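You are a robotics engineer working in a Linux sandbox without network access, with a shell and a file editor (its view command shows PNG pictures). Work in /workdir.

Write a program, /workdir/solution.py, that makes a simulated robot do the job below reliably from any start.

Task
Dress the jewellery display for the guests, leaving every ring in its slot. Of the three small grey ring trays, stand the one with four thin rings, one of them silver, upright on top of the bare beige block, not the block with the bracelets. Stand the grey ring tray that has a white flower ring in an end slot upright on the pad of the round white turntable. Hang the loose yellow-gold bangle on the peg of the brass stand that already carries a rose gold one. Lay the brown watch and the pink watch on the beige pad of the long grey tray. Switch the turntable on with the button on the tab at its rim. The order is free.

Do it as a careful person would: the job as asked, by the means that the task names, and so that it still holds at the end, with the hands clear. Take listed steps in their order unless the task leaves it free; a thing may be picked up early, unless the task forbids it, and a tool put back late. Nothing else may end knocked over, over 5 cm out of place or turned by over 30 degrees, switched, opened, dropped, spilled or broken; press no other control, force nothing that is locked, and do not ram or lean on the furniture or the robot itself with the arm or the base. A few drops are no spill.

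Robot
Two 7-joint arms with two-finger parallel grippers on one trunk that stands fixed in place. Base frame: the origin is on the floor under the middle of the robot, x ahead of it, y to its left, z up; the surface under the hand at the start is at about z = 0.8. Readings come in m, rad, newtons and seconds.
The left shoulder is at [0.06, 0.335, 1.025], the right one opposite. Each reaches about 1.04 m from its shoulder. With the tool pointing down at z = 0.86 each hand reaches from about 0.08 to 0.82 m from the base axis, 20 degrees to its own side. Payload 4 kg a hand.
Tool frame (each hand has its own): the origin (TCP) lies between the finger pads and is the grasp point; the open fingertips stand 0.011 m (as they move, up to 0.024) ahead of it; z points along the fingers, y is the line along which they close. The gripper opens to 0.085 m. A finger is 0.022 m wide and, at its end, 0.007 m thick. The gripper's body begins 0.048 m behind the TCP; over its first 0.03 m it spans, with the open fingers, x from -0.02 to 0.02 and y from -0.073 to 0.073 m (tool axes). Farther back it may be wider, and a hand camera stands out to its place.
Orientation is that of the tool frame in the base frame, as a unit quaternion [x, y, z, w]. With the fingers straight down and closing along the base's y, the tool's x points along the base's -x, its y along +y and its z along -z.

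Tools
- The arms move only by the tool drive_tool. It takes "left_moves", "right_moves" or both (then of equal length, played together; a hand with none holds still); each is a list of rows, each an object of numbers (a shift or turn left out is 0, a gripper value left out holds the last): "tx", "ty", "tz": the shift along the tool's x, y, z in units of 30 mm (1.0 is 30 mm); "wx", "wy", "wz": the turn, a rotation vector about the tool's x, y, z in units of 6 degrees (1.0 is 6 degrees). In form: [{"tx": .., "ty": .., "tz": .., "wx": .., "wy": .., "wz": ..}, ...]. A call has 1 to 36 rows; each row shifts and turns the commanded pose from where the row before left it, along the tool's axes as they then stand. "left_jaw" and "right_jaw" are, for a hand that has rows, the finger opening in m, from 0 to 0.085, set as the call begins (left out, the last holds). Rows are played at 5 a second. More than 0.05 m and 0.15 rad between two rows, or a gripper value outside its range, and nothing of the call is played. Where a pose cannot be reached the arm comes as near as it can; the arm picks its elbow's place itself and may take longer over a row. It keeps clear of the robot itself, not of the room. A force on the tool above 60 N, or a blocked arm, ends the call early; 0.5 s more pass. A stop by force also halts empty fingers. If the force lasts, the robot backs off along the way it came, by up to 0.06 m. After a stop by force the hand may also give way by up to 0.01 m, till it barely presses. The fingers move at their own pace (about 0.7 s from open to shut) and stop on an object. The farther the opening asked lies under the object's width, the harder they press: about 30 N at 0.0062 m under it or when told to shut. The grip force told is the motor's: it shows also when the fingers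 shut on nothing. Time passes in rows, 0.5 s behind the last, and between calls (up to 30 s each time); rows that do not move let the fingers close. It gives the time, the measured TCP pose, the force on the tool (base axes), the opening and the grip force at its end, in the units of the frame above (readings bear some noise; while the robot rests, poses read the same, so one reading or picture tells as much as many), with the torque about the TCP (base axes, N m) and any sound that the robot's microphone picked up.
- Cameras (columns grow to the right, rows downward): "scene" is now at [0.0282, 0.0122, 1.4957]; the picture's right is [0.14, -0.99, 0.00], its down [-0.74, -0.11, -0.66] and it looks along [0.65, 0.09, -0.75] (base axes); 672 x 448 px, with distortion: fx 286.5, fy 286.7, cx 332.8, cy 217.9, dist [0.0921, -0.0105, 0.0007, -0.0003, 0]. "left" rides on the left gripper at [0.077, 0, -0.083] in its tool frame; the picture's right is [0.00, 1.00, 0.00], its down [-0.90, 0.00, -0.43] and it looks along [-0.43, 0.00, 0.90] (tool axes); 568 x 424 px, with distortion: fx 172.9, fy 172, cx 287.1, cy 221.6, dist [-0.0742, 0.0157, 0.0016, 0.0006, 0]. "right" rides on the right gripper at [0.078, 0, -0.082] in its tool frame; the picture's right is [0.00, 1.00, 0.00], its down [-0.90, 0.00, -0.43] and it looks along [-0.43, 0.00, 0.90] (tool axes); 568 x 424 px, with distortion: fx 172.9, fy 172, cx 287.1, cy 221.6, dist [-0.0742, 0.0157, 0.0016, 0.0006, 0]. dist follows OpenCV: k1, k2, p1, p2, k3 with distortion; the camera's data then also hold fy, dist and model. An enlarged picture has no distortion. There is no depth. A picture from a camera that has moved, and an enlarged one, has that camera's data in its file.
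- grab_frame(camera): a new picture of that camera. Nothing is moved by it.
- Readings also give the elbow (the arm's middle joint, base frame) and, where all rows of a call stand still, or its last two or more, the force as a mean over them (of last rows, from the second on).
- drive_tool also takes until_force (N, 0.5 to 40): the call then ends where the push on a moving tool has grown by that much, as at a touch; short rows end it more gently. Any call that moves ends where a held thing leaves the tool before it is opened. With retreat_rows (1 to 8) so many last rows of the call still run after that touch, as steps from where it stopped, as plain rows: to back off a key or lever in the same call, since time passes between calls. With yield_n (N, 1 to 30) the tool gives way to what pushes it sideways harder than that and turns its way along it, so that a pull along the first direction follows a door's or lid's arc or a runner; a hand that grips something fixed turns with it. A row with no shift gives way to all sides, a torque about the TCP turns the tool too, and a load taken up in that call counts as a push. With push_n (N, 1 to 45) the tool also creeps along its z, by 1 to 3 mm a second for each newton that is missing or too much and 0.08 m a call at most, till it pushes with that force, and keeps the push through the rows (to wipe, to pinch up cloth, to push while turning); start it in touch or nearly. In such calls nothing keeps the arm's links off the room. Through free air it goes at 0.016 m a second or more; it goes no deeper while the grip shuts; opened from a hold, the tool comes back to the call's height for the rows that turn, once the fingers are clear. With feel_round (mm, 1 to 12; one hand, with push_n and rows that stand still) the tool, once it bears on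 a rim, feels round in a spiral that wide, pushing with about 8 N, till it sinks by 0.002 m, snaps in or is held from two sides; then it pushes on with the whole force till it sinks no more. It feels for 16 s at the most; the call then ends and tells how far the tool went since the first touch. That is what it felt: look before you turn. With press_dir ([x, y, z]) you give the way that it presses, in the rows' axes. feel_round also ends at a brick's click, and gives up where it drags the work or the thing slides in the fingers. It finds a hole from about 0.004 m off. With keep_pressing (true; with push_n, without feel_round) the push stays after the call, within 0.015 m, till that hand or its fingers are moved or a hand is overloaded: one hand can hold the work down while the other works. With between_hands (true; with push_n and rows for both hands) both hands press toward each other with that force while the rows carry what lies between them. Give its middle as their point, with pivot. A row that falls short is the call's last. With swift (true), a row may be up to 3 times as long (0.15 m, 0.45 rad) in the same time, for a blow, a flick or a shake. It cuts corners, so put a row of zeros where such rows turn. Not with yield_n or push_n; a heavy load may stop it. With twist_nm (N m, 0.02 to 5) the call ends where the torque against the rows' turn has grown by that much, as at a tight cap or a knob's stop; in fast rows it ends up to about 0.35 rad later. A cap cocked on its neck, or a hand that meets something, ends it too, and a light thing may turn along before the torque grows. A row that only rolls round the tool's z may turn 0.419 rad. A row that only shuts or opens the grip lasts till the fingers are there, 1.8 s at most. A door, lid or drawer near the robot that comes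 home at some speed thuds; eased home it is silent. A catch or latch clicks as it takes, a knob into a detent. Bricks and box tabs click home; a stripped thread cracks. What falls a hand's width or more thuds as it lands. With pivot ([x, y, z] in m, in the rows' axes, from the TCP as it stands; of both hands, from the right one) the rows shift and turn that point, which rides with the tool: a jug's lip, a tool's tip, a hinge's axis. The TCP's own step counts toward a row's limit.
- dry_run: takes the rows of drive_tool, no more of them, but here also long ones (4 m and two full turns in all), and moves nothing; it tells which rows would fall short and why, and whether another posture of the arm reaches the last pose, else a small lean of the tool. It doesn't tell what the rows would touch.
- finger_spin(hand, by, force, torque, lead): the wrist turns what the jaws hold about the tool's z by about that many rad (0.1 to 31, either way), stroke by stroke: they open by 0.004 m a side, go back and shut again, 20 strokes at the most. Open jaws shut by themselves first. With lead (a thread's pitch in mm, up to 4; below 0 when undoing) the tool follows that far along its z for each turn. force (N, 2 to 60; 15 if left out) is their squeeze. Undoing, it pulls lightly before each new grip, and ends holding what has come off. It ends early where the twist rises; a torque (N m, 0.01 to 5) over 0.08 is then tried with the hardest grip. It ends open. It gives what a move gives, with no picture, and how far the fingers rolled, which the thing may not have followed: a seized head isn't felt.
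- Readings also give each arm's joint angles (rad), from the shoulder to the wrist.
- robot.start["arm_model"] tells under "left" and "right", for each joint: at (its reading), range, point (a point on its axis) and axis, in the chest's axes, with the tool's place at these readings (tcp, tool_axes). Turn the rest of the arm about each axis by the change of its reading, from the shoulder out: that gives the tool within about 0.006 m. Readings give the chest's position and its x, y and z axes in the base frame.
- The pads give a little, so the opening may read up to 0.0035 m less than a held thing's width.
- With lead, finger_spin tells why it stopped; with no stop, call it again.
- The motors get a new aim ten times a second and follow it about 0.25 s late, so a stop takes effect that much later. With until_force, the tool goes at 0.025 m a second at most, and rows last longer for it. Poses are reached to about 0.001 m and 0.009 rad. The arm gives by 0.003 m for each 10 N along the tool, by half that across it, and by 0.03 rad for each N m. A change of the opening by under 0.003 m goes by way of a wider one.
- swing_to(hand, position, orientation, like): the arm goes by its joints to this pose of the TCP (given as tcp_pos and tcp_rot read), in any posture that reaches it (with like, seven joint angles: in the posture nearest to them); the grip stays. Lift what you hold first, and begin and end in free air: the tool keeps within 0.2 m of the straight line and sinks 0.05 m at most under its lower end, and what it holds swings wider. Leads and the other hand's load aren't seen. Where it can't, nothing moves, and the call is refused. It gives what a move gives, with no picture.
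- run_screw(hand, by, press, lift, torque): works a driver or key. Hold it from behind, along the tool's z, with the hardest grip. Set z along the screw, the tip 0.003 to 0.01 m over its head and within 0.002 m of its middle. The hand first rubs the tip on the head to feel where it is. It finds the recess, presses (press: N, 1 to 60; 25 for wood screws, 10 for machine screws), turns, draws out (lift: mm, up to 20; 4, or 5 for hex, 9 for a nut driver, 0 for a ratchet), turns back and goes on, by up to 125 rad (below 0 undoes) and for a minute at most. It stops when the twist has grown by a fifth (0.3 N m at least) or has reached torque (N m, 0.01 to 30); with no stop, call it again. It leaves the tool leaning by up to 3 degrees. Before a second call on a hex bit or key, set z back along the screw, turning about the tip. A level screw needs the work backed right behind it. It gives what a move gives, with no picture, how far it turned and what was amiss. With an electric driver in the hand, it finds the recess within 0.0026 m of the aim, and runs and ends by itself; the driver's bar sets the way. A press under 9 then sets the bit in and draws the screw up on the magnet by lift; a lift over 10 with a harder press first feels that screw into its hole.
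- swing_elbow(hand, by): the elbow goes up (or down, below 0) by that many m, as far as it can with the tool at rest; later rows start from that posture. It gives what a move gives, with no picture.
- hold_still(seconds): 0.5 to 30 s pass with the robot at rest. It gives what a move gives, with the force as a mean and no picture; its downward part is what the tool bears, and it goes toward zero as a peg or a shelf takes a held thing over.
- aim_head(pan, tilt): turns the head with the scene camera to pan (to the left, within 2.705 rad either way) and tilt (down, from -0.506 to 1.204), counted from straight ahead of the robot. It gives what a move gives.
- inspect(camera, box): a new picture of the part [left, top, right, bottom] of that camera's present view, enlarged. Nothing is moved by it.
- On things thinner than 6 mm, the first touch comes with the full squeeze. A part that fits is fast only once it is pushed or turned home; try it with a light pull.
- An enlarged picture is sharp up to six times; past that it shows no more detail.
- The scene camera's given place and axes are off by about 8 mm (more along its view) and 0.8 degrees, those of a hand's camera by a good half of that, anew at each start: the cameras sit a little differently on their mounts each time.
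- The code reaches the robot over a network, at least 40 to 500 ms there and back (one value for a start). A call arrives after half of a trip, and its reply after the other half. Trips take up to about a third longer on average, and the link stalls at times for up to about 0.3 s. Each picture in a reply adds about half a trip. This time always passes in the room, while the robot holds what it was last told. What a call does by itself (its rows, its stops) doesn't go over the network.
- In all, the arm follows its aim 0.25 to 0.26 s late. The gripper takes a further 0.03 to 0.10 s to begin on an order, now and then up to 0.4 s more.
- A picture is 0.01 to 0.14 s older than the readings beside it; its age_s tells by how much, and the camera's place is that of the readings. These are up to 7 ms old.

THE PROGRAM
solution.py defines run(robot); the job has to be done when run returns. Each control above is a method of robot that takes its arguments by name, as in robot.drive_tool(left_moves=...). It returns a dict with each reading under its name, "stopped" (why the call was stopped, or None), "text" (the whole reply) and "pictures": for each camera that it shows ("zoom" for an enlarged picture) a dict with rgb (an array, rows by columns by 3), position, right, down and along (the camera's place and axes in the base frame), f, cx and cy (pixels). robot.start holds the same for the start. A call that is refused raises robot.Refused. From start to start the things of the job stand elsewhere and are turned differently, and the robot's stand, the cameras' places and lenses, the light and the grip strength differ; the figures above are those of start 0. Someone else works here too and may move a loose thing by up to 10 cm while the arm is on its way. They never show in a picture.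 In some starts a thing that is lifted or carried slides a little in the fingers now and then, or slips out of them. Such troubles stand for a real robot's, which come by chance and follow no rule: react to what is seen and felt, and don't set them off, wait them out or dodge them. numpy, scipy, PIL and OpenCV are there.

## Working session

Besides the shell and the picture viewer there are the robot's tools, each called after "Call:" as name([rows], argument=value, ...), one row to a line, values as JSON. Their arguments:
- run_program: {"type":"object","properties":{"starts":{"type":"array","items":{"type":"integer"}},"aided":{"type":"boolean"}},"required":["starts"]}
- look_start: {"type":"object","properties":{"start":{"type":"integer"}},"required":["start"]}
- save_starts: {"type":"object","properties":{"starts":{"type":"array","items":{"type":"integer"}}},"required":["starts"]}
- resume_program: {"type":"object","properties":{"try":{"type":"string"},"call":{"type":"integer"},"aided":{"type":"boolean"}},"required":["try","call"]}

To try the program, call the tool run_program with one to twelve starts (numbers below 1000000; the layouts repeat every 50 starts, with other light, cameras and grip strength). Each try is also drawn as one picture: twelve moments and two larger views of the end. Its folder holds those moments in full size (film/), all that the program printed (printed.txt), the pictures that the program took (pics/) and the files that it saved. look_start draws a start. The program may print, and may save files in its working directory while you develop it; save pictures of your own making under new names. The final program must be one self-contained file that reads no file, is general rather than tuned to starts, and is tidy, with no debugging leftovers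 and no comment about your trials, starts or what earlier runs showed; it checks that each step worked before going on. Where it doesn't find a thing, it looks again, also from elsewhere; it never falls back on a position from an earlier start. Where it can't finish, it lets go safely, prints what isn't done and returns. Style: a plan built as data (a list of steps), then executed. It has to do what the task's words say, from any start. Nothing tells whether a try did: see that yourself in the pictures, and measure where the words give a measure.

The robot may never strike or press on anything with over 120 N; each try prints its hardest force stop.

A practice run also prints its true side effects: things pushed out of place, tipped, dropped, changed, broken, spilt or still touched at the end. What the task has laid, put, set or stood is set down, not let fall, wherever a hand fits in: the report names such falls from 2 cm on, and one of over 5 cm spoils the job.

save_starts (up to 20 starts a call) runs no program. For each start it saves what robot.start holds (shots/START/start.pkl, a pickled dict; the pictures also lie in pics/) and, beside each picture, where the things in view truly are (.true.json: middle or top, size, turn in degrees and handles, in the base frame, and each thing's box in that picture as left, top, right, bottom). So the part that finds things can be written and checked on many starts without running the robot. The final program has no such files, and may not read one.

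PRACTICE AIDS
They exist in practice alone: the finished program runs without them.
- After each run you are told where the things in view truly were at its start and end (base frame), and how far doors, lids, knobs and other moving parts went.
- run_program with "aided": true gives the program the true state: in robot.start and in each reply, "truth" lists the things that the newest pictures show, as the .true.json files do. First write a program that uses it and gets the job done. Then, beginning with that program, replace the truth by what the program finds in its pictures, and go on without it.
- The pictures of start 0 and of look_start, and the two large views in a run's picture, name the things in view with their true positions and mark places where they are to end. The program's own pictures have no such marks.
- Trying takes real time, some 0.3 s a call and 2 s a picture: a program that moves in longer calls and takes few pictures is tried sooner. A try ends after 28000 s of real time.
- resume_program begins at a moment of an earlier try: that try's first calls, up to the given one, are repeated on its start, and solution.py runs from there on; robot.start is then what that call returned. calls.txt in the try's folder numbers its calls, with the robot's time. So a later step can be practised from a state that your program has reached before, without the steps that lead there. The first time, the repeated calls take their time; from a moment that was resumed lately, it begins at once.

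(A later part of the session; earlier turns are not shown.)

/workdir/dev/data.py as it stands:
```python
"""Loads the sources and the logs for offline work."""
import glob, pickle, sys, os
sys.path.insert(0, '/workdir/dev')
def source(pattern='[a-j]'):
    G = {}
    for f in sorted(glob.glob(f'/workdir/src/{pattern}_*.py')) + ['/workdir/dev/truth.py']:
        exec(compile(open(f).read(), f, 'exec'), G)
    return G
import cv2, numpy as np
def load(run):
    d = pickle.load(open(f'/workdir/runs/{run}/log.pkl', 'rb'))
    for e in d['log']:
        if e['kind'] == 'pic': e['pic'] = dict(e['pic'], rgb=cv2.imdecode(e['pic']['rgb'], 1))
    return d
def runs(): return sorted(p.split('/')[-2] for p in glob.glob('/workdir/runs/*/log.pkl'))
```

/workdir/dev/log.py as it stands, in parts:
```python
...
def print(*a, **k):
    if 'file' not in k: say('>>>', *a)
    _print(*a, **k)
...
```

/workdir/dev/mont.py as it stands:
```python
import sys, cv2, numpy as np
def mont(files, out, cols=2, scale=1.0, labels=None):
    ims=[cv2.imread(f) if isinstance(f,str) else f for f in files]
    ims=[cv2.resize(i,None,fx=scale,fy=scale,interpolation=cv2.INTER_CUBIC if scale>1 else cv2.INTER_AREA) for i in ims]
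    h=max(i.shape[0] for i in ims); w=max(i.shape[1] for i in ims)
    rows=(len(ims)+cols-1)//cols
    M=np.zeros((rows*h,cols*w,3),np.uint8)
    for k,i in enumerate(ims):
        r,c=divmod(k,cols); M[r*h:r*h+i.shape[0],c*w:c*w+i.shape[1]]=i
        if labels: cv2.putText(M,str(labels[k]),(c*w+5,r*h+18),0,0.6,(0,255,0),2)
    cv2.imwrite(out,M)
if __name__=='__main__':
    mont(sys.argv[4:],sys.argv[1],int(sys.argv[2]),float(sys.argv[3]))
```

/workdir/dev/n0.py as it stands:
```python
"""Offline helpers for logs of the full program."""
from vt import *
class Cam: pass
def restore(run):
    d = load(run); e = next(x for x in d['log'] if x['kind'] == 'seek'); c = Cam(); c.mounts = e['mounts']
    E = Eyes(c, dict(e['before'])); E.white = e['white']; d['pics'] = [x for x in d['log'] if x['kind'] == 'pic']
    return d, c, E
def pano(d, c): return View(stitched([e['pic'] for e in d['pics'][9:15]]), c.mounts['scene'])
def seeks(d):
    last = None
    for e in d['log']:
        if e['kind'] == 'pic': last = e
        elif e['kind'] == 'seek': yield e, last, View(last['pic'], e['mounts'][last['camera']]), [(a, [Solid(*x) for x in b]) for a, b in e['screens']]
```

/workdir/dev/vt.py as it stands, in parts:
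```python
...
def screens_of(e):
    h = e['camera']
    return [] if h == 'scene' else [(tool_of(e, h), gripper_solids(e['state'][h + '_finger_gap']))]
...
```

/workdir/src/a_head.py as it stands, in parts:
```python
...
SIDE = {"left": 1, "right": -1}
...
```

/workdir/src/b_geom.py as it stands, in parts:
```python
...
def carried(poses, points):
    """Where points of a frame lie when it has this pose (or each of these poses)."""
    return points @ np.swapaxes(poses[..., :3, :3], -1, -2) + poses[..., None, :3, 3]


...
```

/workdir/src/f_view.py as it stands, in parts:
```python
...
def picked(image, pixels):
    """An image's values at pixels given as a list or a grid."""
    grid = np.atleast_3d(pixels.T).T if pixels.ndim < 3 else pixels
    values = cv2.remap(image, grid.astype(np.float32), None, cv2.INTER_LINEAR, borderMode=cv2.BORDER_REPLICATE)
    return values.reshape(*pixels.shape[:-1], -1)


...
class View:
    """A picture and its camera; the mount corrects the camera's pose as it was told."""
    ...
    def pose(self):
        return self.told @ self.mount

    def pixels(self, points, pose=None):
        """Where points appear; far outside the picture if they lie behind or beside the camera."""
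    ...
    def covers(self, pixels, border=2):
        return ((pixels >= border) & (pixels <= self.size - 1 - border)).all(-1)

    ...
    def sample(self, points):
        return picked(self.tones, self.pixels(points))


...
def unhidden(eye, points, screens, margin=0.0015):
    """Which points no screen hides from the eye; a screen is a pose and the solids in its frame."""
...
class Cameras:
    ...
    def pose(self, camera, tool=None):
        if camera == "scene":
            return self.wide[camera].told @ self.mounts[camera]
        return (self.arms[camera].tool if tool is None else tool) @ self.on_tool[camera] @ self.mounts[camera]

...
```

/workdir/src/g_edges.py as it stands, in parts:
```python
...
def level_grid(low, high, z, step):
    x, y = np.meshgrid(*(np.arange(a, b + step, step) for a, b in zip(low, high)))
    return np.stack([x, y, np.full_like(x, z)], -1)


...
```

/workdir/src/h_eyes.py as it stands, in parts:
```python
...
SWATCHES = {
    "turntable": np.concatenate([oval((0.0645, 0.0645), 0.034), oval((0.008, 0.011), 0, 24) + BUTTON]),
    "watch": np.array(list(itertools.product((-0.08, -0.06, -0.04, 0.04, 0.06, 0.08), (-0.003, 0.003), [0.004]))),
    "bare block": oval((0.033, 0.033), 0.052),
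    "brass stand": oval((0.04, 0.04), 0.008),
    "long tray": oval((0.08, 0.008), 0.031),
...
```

View /workdir/view/a.png

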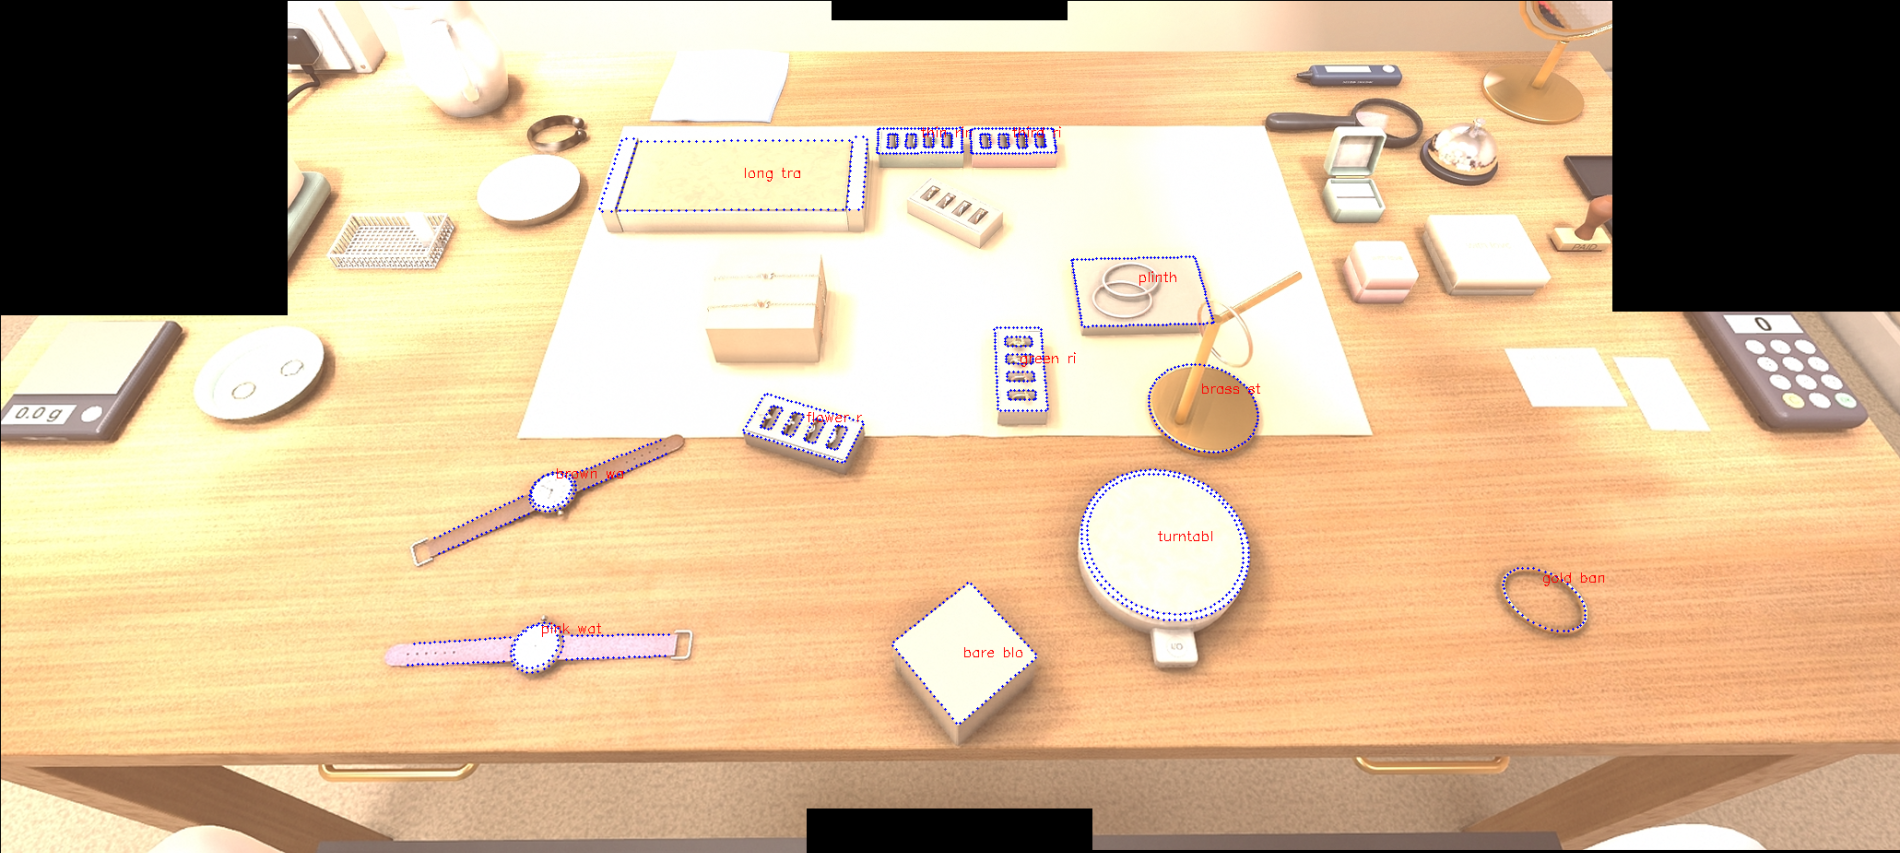

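```bash
cd /workdir/dev; export OMP_NUM_THREADS=1 OPENBLAS_NUM_THREADS=1; ls ../shots | tr '\n' ' '; ls ../runs | sed 's/.*start//' | sort -nu | tr '\n' ' '; ls ../runs/019_start20 ../shots/3 ../shots/3/pics
```

```text
0 1 10 11 12 13 14 15 16 17 18 19 2 3 4 5 6 7 8 9 0 1 2 3 4 5 6 7 8 9 10 11 12 13 14 15 16 17 18 19 20 21 22 23 24 25 26 27 28 29 51 52 54 55 56 57 58 59 60 61 63 64 70 76 78 ../runs/019_start20:
cal.pkl
calls.txt
film
film.png
pics
printed.txt
solution.py

../shots/3:
pics
start.pkl

../shots/3/pics:
000_left.json
000_left.png
000_left.true.json
000_right.json
000_right.png
000_right.true.json
000_scene.json
000_scene.png
000_scene.true.json
```

Call:
save_starts(starts=[100,101,102,103,104,105,106,107,108,109,110,111,112,113,114,115,116,117,118,119])

```text
shots/100: start.pkl, pics/000_scene.true.json, pics/000_right.true.json, pics/000_left.true.json
shots/101: start.pkl, pics/000_scene.true.json, pics/000_right.true.json, pics/000_left.true.json
shots/102: start.pkl, pics/000_scene.true.json, pics/000_right.true.json, pics/000_left.true.json
shots/103: start.pkl, pics/000_scene.true.json, pics/000_right.true.json, pics/000_left.true.json
shots/104: start.pkl, pics/000_scene.true.json, pics/000_right.true.json, pics/000_left.true.json
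shots/105: start.pkl, pics/000_scene.true.json, pics/000_right.true.json, pics/000_left.true.json
shots/106: start.pkl, pics/000_scene.true.json, pics/000_right.true.json, pics/000_left.true.json
shots/107: start.pkl, pics/000_scene.true.json, pics/000_right.true.json, pics/000_left.true.json
shots/108: start.pkl, pics/000_scene.true.json, pics/000_right.true.json, pics/000_left.true.json
shots/109: start.pkl, pics/000_scene.true.json, pics/000_right.true.json, pics/000_left.true.json
shots/110: start.pkl, pics/000_scene.true.json, pics/000_right.true.json, pics/000_left.true.json
shots/111: start.pkl, pics/000_scene.true.json, pics/000_right.true.json, pics/000_left.true.json
shots/112: start.pkl, pics/000_scene.true.json, pics/000_right.true.json, pics/000_left.true.json
shots/113: start.pkl, pics/000_scene.true.json, pics/000_right.true.json, pics/000_left.true.json
shots/114: start.pkl, pics/000_scene.true.json, pics/000_right.true.json, pics/000_left.true.json
shots/115: start.pkl, pics/000_scene.true.json, pics/000_right.true.json, pics/000_left.true.json
shots/116: start.pkl, pics/000_scene.true.json, pics/000_right.true.json, pics/000_left.true.json
shots/117: start.pkl, pics/000_scene.true.json, pics/000_right.true.json, pics/000_left.true.json
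shots/118: start.pkl, pics/000_scene.true.json, pics/000_right.true.json, pics/000_left.true.json
shots/119: start.pkl, pics/000_scene.true.json, pics/000_right.true.json, pics/000_left.true.json
```

Call:
save_starts(starts=[150,151,152,153,154,155,156,157,158,159,160,161,162,163,164,165,166,167,168,169])

```text
shots/150: start.pkl, pics/000_scene.true.json, pics/000_right.true.json, pics/000_left.true.json
shots/151: start.pkl, pics/000_scene.true.json, pics/000_right.true.json, pics/000_left.true.json
shots/152: start.pkl, pics/000_scene.true.json, pics/000_right.true.json, pics/000_left.true.json
shots/153: start.pkl, pics/000_scene.true.json, pics/000_right.true.json, pics/000_left.true.json
shots/154: start.pkl, pics/000_scene.true.json, pics/000_right.true.json, pics/000_left.true.json
shots/155: start.pkl, pics/000_scene.true.json, pics/000_right.true.json, pics/000_left.true.json
shots/156: start.pkl, pics/000_scene.true.json, pics/000_right.true.json, pics/000_left.true.json
shots/157: start.pkl, pics/000_scene.true.json, pics/000_right.true.json, pics/000_left.true.json
shots/158: start.pkl, pics/000_scene.true.json, pics/000_right.true.json, pics/000_left.true.json
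shots/159: start.pkl, pics/000_scene.true.json, pics/000_right.true.json, pics/000_left.true.json
shots/160: start.pkl, pics/000_scene.true.json, pics/000_right.true.json, pics/000_left.true.json
shots/161: start.pkl, pics/000_scene.true.json, pics/000_right.true.json, pics/000_left.true.json
shots/162: start.pkl, pics/000_scene.true.json, pics/000_right.true.json, pics/000_left.true.json
shots/163: start.pkl, pics/000_scene.true.json, pics/000_right.true.json, pics/000_left.true.json
shots/164: start.pkl, pics/000_scene.true.json, pics/000_right.true.json, pics/000_left.true.json
shots/165: start.pkl, pics/000_scene.true.json, pics/000_right.true.json, pics/000_left.true.json
shots/166: start.pkl, pics/000_scene.true.json, pics/000_right.true.json, pics/000_left.true.json
shots/167: start.pkl, pics/000_scene.true.json, pics/000_right.true.json, pics/000_left.true.json
shots/168: start.pkl, pics/000_scene.true.json, pics/000_right.true.json, pics/000_left.true.json
shots/169: start.pkl, pics/000_scene.true.json, pics/000_right.true.json, pics/000_left.true.json
```

Call:
save_starts(starts=[120,121,122,123,124,125,126,127,128,129,170,171,172,173,174,175,176,177,178,179])

```text
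shots/120: start.pkl, pics/000_scene.true.json, pics/000_right.true.json, pics/000_left.true.json
shots/121: start.pkl, pics/000_scene.true.json, pics/000_right.true.json, pics/000_left.true.json
shots/122: start.pkl, pics/000_scene.true.json, pics/000_right.true.json, pics/000_left.true.json
shots/123: start.pkl, pics/000_scene.true.json, pics/000_right.true.json, pics/000_left.true.json
shots/124: start.pkl, pics/000_scene.true.json, pics/000_right.true.json, pics/000_left.true.json
shots/125: start.pkl, pics/000_scene.true.json, pics/000_right.true.json, pics/000_left.true.json
shots/126: start.pkl, pics/000_scene.true.json, pics/000_right.true.json, pics/000_left.true.json
shots/127: start.pkl, pics/000_scene.true.json, pics/000_right.true.json, pics/000_left.true.json
shots/128: start.pkl, pics/000_scene.true.json, pics/000_right.true.json, pics/000_left.true.json
shots/129: start.pkl, pics/000_scene.true.json, pics/000_right.true.json, pics/000_left.true.json
shots/170: start.pkl, pics/000_scene.true.json, pics/000_right.true.json, pics/000_left.true.json
shots/171: start.pkl, pics/000_scene.true.json, pics/000_right.true.json, pics/000_left.true.json
shots/172: start.pkl, pics/000_scene.true.json, pics/000_right.true.json, pics/000_left.true.json
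shots/173: start.pkl, pics/000_scene.true.json, pics/000_right.true.json, pics/000_left.true.json
shots/174: start.pkl, pics/000_scene.true.json, pics/000_right.true.json, pics/000_left.true.json
shots/175: start.pkl, pics/000_scene.true.json, pics/000_right.true.json, pics/000_left.true.json
shots/176: start.pkl, pics/000_scene.true.json, pics/000_right.true.json, pics/000_left.true.json
shots/177: start.pkl, pics/000_scene.true.json, pics/000_right.true.json, pics/000_left.true.json
shots/178: start.pkl, pics/000_scene.true.json, pics/000_right.true.json, pics/000_left.true.json
shots/179: start.pkl, pics/000_scene.true.json, pics/000_right.true.json, pics/000_left.true.json
```

```bash
cd /workdir/dev; export OMP_NUM_THREADS=1 OPENBLAS_NUM_THREADS=1; cat > n30.py <<'EOF'
"""Exposure of all known starts: the brightness of the runner in each camera."""
from vt import *
import os
starts = {}
for f in glob.glob('/workdir/shots/*/start.pkl'): starts[int(f.split('/')[-2])] = f
for f in sorted(glob.glob('/workdir/runs/*/log.pkl')): starts.setdefault(int(f.split('/')[-2].split('start')[1]), f)
rows = []
pts = level_grid((0.58, -0.25), (0.85, 0.3), 0.8, 0.01).reshape(-1, 3)
for s, f in sorted(starts.items()):
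    d = pickle.load(open(f, 'rb')); d = d.get('start', d)
    if 'pictures' not in d: continue
    row = [s]
    for c in ('scene', 'left', 'right'):
        v = View(d['pictures'][c], np.eye(4)); px = v.pixels(pts); ok = v.covers(px)
        rgb = picked(v.rgb, px[ok]); row += [*np.percentile(rgb, 60, axis=0).astype(int), round(100 * (rgb[:, 1] >= 252).mean())]
    rows.append(row)
rows = np.array(rows); print(len(rows))
for k, c in enumerate(('scene', 'left', 'right')):
    o = rows[np.argsort(-(rows[:, 1 + 4 * k:4 + 4 * k].sum(1)))]
    print(c); print([(int(r[0]), *map(int, r[1 + 4 * k:5 + 4 * k])) for r in o[:14]]); print('  darkest', [(int(r[0]), *map(int, r[1 + 4 * k:4 + 4 * k])) for r in o[-5:]])
EOF
python3 n30.py
```

```text
103
scene
[(59, 255, 255, 254, 58), (168, 255, 254, 244, 46), (64, 255, 255, 227, 64), (121, 255, 242, 227, 5), (12, 255, 252, 210, 41), (5, 254, 239, 215, 9), (112, 255, 235, 207, 11), (17, 250, 229, 205, 0), (103, 227, 231, 225, 6), (105, 246, 230, 207, 5), (122, 255, 233, 194, 1), (6, 240, 228, 211, 11), (123, 255, 231, 190, 0), (18, 247, 223, 204, 1)]
  darkest [(111, 217, 179, 141), (119, 208, 175, 148), (20, 217, 175, 134), (63, 194, 169, 141), (3, 189, 168, 136)]
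left
[(122, 255, 254, 214, 45), (105, 254, 237, 210, 29), (8, 243, 235, 221, 31), (106, 252, 233, 207, 21), (160, 245, 232, 213, 0), (166, 249, 232, 208, 0), (109, 251, 227, 208, 10), (16, 255, 235, 193, 21), (128, 247, 226, 209, 18), (59, 235, 227, 219, 0), (108, 248, 230, 202, 0), (159, 245, 223, 211, 10), (57, 250, 224, 205, 0), (120, 250, 227, 197, 0)]
  darkest [(15, 196, 167, 142), (4, 195, 164, 143), (114, 194, 162, 137), (177, 187, 160, 137), (19, 186, 159, 130)]
right
[(126, 255, 254, 248, 53), (165, 254, 253, 231, 42), (2, 254, 242, 200, 6), (166, 252, 232, 211, 3), (156, 247, 231, 212, 15), (174, 248, 225, 216, 8), (154, 250, 226, 205, 1), (25, 254, 226, 201, 13), (16, 254, 233, 193, 3), (109, 241, 229, 208, 0), (116, 248, 227, 197, 0), (100, 243, 219, 202, 6), (115, 239, 223, 202, 0), (167, 243, 217, 200, 1)]
  darkest [(18, 186, 171, 160), (0, 191, 171, 149), (161, 193, 167, 146), (119, 195, 162, 136), (61, 177, 155, 136)]
```

```bash
cd /workdir/dev; export OMP_NUM_THREADS=1 OPENBLAS_NUM_THREADS=1; grep -H "DRAG" ../runs/*/trace.txt | sed 's#../runs/##' | cut -c1-150; grep -H "runner" ../runs/*/trace.txt | sed 's#../runs/##' | cut -c1-150 | head; grep -H "stock missing \['" ../runs/0{1[7-9],2}*/trace.txt | sed 's#../runs/##' | cut -c1-150; cat > n31.py <<'EOF'
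"""White of the turntable's rim, and wood, per camera."""
from n0 import *
np.set_printoptions(precision=2, suppress=True, linewidth=200)
seen = set()
for r in runs()[::-1]:
    s = r.split('start')[1]
    if r < '009' or s in seen: continue
    try: d,c,E=restore(r); v=pano(d,c)
    except Exception: continue
    if d['pics'][8]['camera'] != 'scene' or d['pics'][8]['state']['time'] > 100: continue
    seen.add(s)
    pts = carried(E.places['turntable'], SWATCHES['turntable'][:48]); out = []
    for cam, vs in (('scene', [(v, [])]), *((h, [(View(e['pic'], c.mounts[h]), screens_of(e)) for e in d['pics'][:8] if e['camera'] == h]) for h in SIDE)):
        T, R = [], []
        for w, sc in vs:
            ok = w.covers(w.pixels(pts)) & unhidden(w.pose[:3, 3], pts, sc)
            if ok.any(): T.append(w.sample(pts[ok])); R.append(picked(w.rgb, w.pixels(pts[ok])))
        if T: T, R = np.concatenate(T), np.concatenate(R); m = np.median(T, 0); out.append('%3d %3d %3d w%5.2f t%5.2f' % (*np.median(R, 0), m[1] - m[2], m[1] + m[2]))
    print(r.ljust(12), ' | '.join(out))
EOF
python3 n31.py
```

```text
015_start2/trace.txt: 442.1 DRAG thin ring tray left [0.696 0.136 0.847] 0 [-0.005 -0.03 ]
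016_start2/trace.txt: 156.9 DRAG gold bangle right [ 0.416 -0.337  0.827] 0 [0.046 0.039]
016_start2/trace.txt: 188.6 DRAG pink watch left [0.281 0.325 0.838] 10 [0.1 0. ]
017_start15/trace.txt: 196.7 DRAG brown watch left [0.731 0.3   0.836] 0 [-0.03   0.052]
017_start15/trace.txt: 279.8 DRAG brown watch left [0.731 0.319 0.836] 0 [-0.028 -0.01 ]
018_start57/trace.txt: 215.2 DRAG brown watch left [0.776 0.301 0.838] 10 [-0.05   0.087]
028_start64/trace.txt: 377.5 DRAG thin ring tray right [ 0.878 -0.137  0.849] 30 [-0.05  -0.087]
028_start64/trace.txt: 414.9 DRAG thin ring tray right [ 0.845 -0.166  0.849] 30 [-0.077 -0.064]
028_start64/trace.txt: 464.6 TRUTH moved satin table runner [ 0.709 -0.005  0.8  ] [ 0.699 -0.023  0.802]
017_start13/trace.txt:  59.7 stock missing ['green ring tray', 'third ring tray']
017_start13/trace.txt:  59.7 stock missing ['green ring tray', 'third ring tray']
025_start20/trace.txt:  63.3 stock missing ['bracelet block']
026_start20/trace.txt:  62.5 stock missing ['bracelet block']
026_start56/trace.txt:  65.9 stock missing ['bracelet block']
027_start20/trace.txt:  62.8 stock missing ['bracelet block']
028_start20/trace.txt:  63.5 stock missing ['bracelet block']
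028_start64/trace.txt:  56.7 stock missing ['pink ring tray', 'bracelet block']
028_start64/trace.txt:  56.7 stock missing ['pink ring tray', 'bracelet block']
028_start78  238 212 201 w 0.31 t 0.15 | 205 175 164 w 0.46 t 0.17 | 226 203 193 w 0.33 t 0.13
028_start76  240 228 222 w 0.16 t 0.04 | 235 208 201 w 0.30 t 0.18 | 237 220 214 w 0.22 t 0.09
028_start70  229 210 192 w 0.34 t 0.01 | 214 186 167 w 0.51 t 0.06 | 208 187 169 w 0.42 t 0.02
028_start64  255 254 254 w 0.01 t-0.01 | 245 188 158 w 0.80 t 0.15 | 235 212 191 w 0.41 t 0.01
028_start63  233 221 206 w 0.25 t-0.02 | 198 173 152 w 0.58 t 0.03 | 238 214 195 w 0.42 t 0.04
028_start20  225 198 181 w 0.40 t 0.09 | 219 192 178 w 0.44 t 0.11 | 216 196 187 w 0.26 t 0.06
026_start61  215 204 210 w 0.05 t 0.15 | 199 176 169 w 0.36 t 0.18 | 191 171 164 w 0.33 t 0.11
026_start60  232 222 223 w 0.08 t 0.09 | 240 210 200 w 0.36 t 0.18 | 223 195 187 w 0.34 t 0.20
026_start59  255 255 255 w 0.00 t 0.00 | 200 189 189 w 0.16 t 0.09 | 217 197 195 w 0.23 t 0.18
026_start57  237 224 223 w 0.14 t 0.11 | 235 212 206 w 0.29 t 0.16 | 205 185 182 w 0.26 t 0.15
026_start56  230 202 190 w 0.37 t 0.11 | 187 163 151 w 0.44 t 0.11 | 250 207 184 w 0.60 t 0.16
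026_start51  241 231 231 w 0.08 t 0.07 | 236 214 211 w 0.23 t 0.16 | 254 248 243 w 0.11 t 0.03
026_start25  231 216 214 w 0.15 t 0.13 | 231 202 190 w 0.40 t 0.13 | 255 246 237 w 0.20 t 0.05
025_start29  235 219 215 w 0.19 t 0.10 | 254 236 219 w 0.33 t 0.03 | 243 224 214 w 0.27 t 0.08
025_start27  254 240 222 w 0.24 t-0.04 | 221 193 180 w 0.41 t 0.12 | 222 243 246 w-0.15 t-0.14
025_start24  238 224 220 w 0.17 t 0.11 | 252 231 225 w 0.31 t 0.09 | 247 226 217 w 0.29 t 0.10
025_start23  237 218 209 w 0.23 t 0.09 | 207 182 166 w 0.46 t 0.06 | 223 207 193 w 0.28 t 0.01
025_start22  219 212 212 w 0.08 t 0.06 | 220 195 183 w 0.36 t 0.13 | 240 223 214 w 0.26 t 0.06
025_start21  211 188 181 w 0.29 t 0.15 | 196 168 156 w 0.47 t 0.18 | 232 200 192 w 0.37 t 0.16
024_start4   226 203 189 w 0.33 t 0.08 | 211 181 165 w 0.49 t 0.14 | 214 187 175 w 0.45 t 0.12
018_start52  233 222 220 w 0.12 t 0.07 | 244 215 211 w 0.30 t 0.20 | 219 199 198 w 0.21 t 0.17
018_start18  242 225 219 w 0.18 t 0.09 | 250 238 231 w 0.21 t 0.05 | 199 189 187 w 0.14 t 0.11
018_start16  255 247 230 w 0.20 t-0.07 | 242 209 184 w 0.53 t 0.02 | 254 231 211 w 0.42 t-0.00
018_start13  242 232 228 w 0.12 t 0.04 | 226 197 182 w 0.49 t 0.14 | 210 195 188 w 0.27 t 0.11
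018_start11  225 204 200 w 0.23 t 0.14 | 208 195 193 w 0.19 t 0.12 | 227 209 206 w 0.21 t 0.13
017_start55  223 205 197 w 0.25 t 0.08 | 194 166 155 w 0.43 t 0.15 | 249 226 213 w 0.37 t 0.07
017_start54  233 220 207 w 0.23 t-0.02 | 245 220 201 w 0.47 t 0.04 | 226 202 182 w 0.44 t 0.01
017_start19  233 215 199 w 0.30 t 0.01 | 200 177 160 w 0.45 t 0.02 | 230 206 187 w 0.41 t 0.02
017_start17  250 236 230 w 0.16 t 0.05 | 211 196 190 w 0.25 t 0.10 | 230 209 198 w 0.34 t 0.08
017_start15  242 231 227 w 0.12 t 0.06 | 212 191 183 w 0.31 t 0.11 | 216 227 231 w-0.07 t-0.02
017_start14  249 229 231 w 0.15 t 0.18 | 233 208 212 w 0.24 t 0.22 | 228 201 203 w 0.20 t 0.25
017_start12  255 255 253 w 0.02 t-0.01 | 227 207 191 w 0.34 t 0.02 | 213 204 198 w 0.17 t 0.03
017_start10  245 236 232 w 0.09 t 0.03 | 254 237 221 w 0.34 t 0.02 | 242 214 202 w 0.38 t 0.10
009_start9   218 203 200 w 0.17 t 0.09 | 244 227 226 w 0.19 t 0.13 | 247 231 231 w 0.14 t 0.15
009_start7   248 239 223 w 0.20 t-0.06 | 235 214 200 w 0.32 t 0.05 | 240 214 196 w 0.40 t 0.06
009_start58  251 223 211 w 0.32 t 0.11 | 243 210 195 w 0.45 t 0.12 | 223 201 195 w 0.29 t 0.17
009_start5   254 242 240 w 0.10 t 0.08 | 223 201 198 w 0.28 t 0.17 | 224 204 203 w 0.23 t 0.16
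009_start3   197 189 184 w 0.14 t 0.02 | 211 187 173 w 0.43 t 0.10 | 223 208 198 w 0.26 t 0.03
009_start2   234 215 192 w 0.37 t-0.03 | 246 221 200 w 0.43 t 0.01 | 255 242 223 w 0.30 t-0.03
numpy/_core/fromnumeric.py:3860: RuntimeWarning: Mean of empty slice.
  return _methods._mean(a, axis=axis, dtype=dtype,
numpy/_core/_methods.py:144: RuntimeWarning: invalid value encountered in scalar divide
  ret = ret.dtype.type(ret / rcount)
```

```bash
cd /workdir; wc -l src/*; cat dev/build.sh; ls; ls dev
```

```text
   43 src/a_head.py
  150 src/b_geom.py
   72 src/c_things.py
  140 src/d_arm.py
  338 src/e_plan.py
  136 src/f_view.py
  192 src/g_edges.py
  260 src/h_eyes.py
  345 src/k_job.py
 1676 total
#!/bin/bash
# usage: build.sh [log]   (no arg: the clean program)
cd /workdir
case "$1" in
 log) cat src/[a-z]_*.py dev/truth.py dev/log.py $2 > solution.py;;
 *) cat src/[a-z]_*.py > solution.py;;
esac
python3 -m py_compile solution.py && wc -l solution.py
__pycache__
dev
old
pics
runs
shots
solution.py
src
start0
view
base0.py
base1.py
build.sh
data.py
ed.py
kin0.py
lib0.py
log.py
m.py
mont.py
n0.py
n1.py
n10.py
n11.py
n12.py
n13.py
n14.py
n15.py
n16.py
n17.py
n18.py
n19.py
n2.py
n20.py
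n21.py
n22.py
n23.py
n24.py
n25.py
n26.py
n27.py
n28.py
n29.py
n3.py
n30.py
n31.py
n4.py
n5.py
n6.py
n7.py
n8.py
n9.py
raw.py
rect.py
resume.py
stress.py
stub.py
t10.py
t11.py
t12.py
t13.py
t14.py
t15.py
t15b.py
t2.py
t3.py
t4.py
t5.py
t6.py
t7.py
t8.py
t9.py
test_plan.py
tr.sh
truemount.py
truth.py
vt.py
x_a.py
x_drag.py
x_flip.py
x_prof.py
x_rings.py
```

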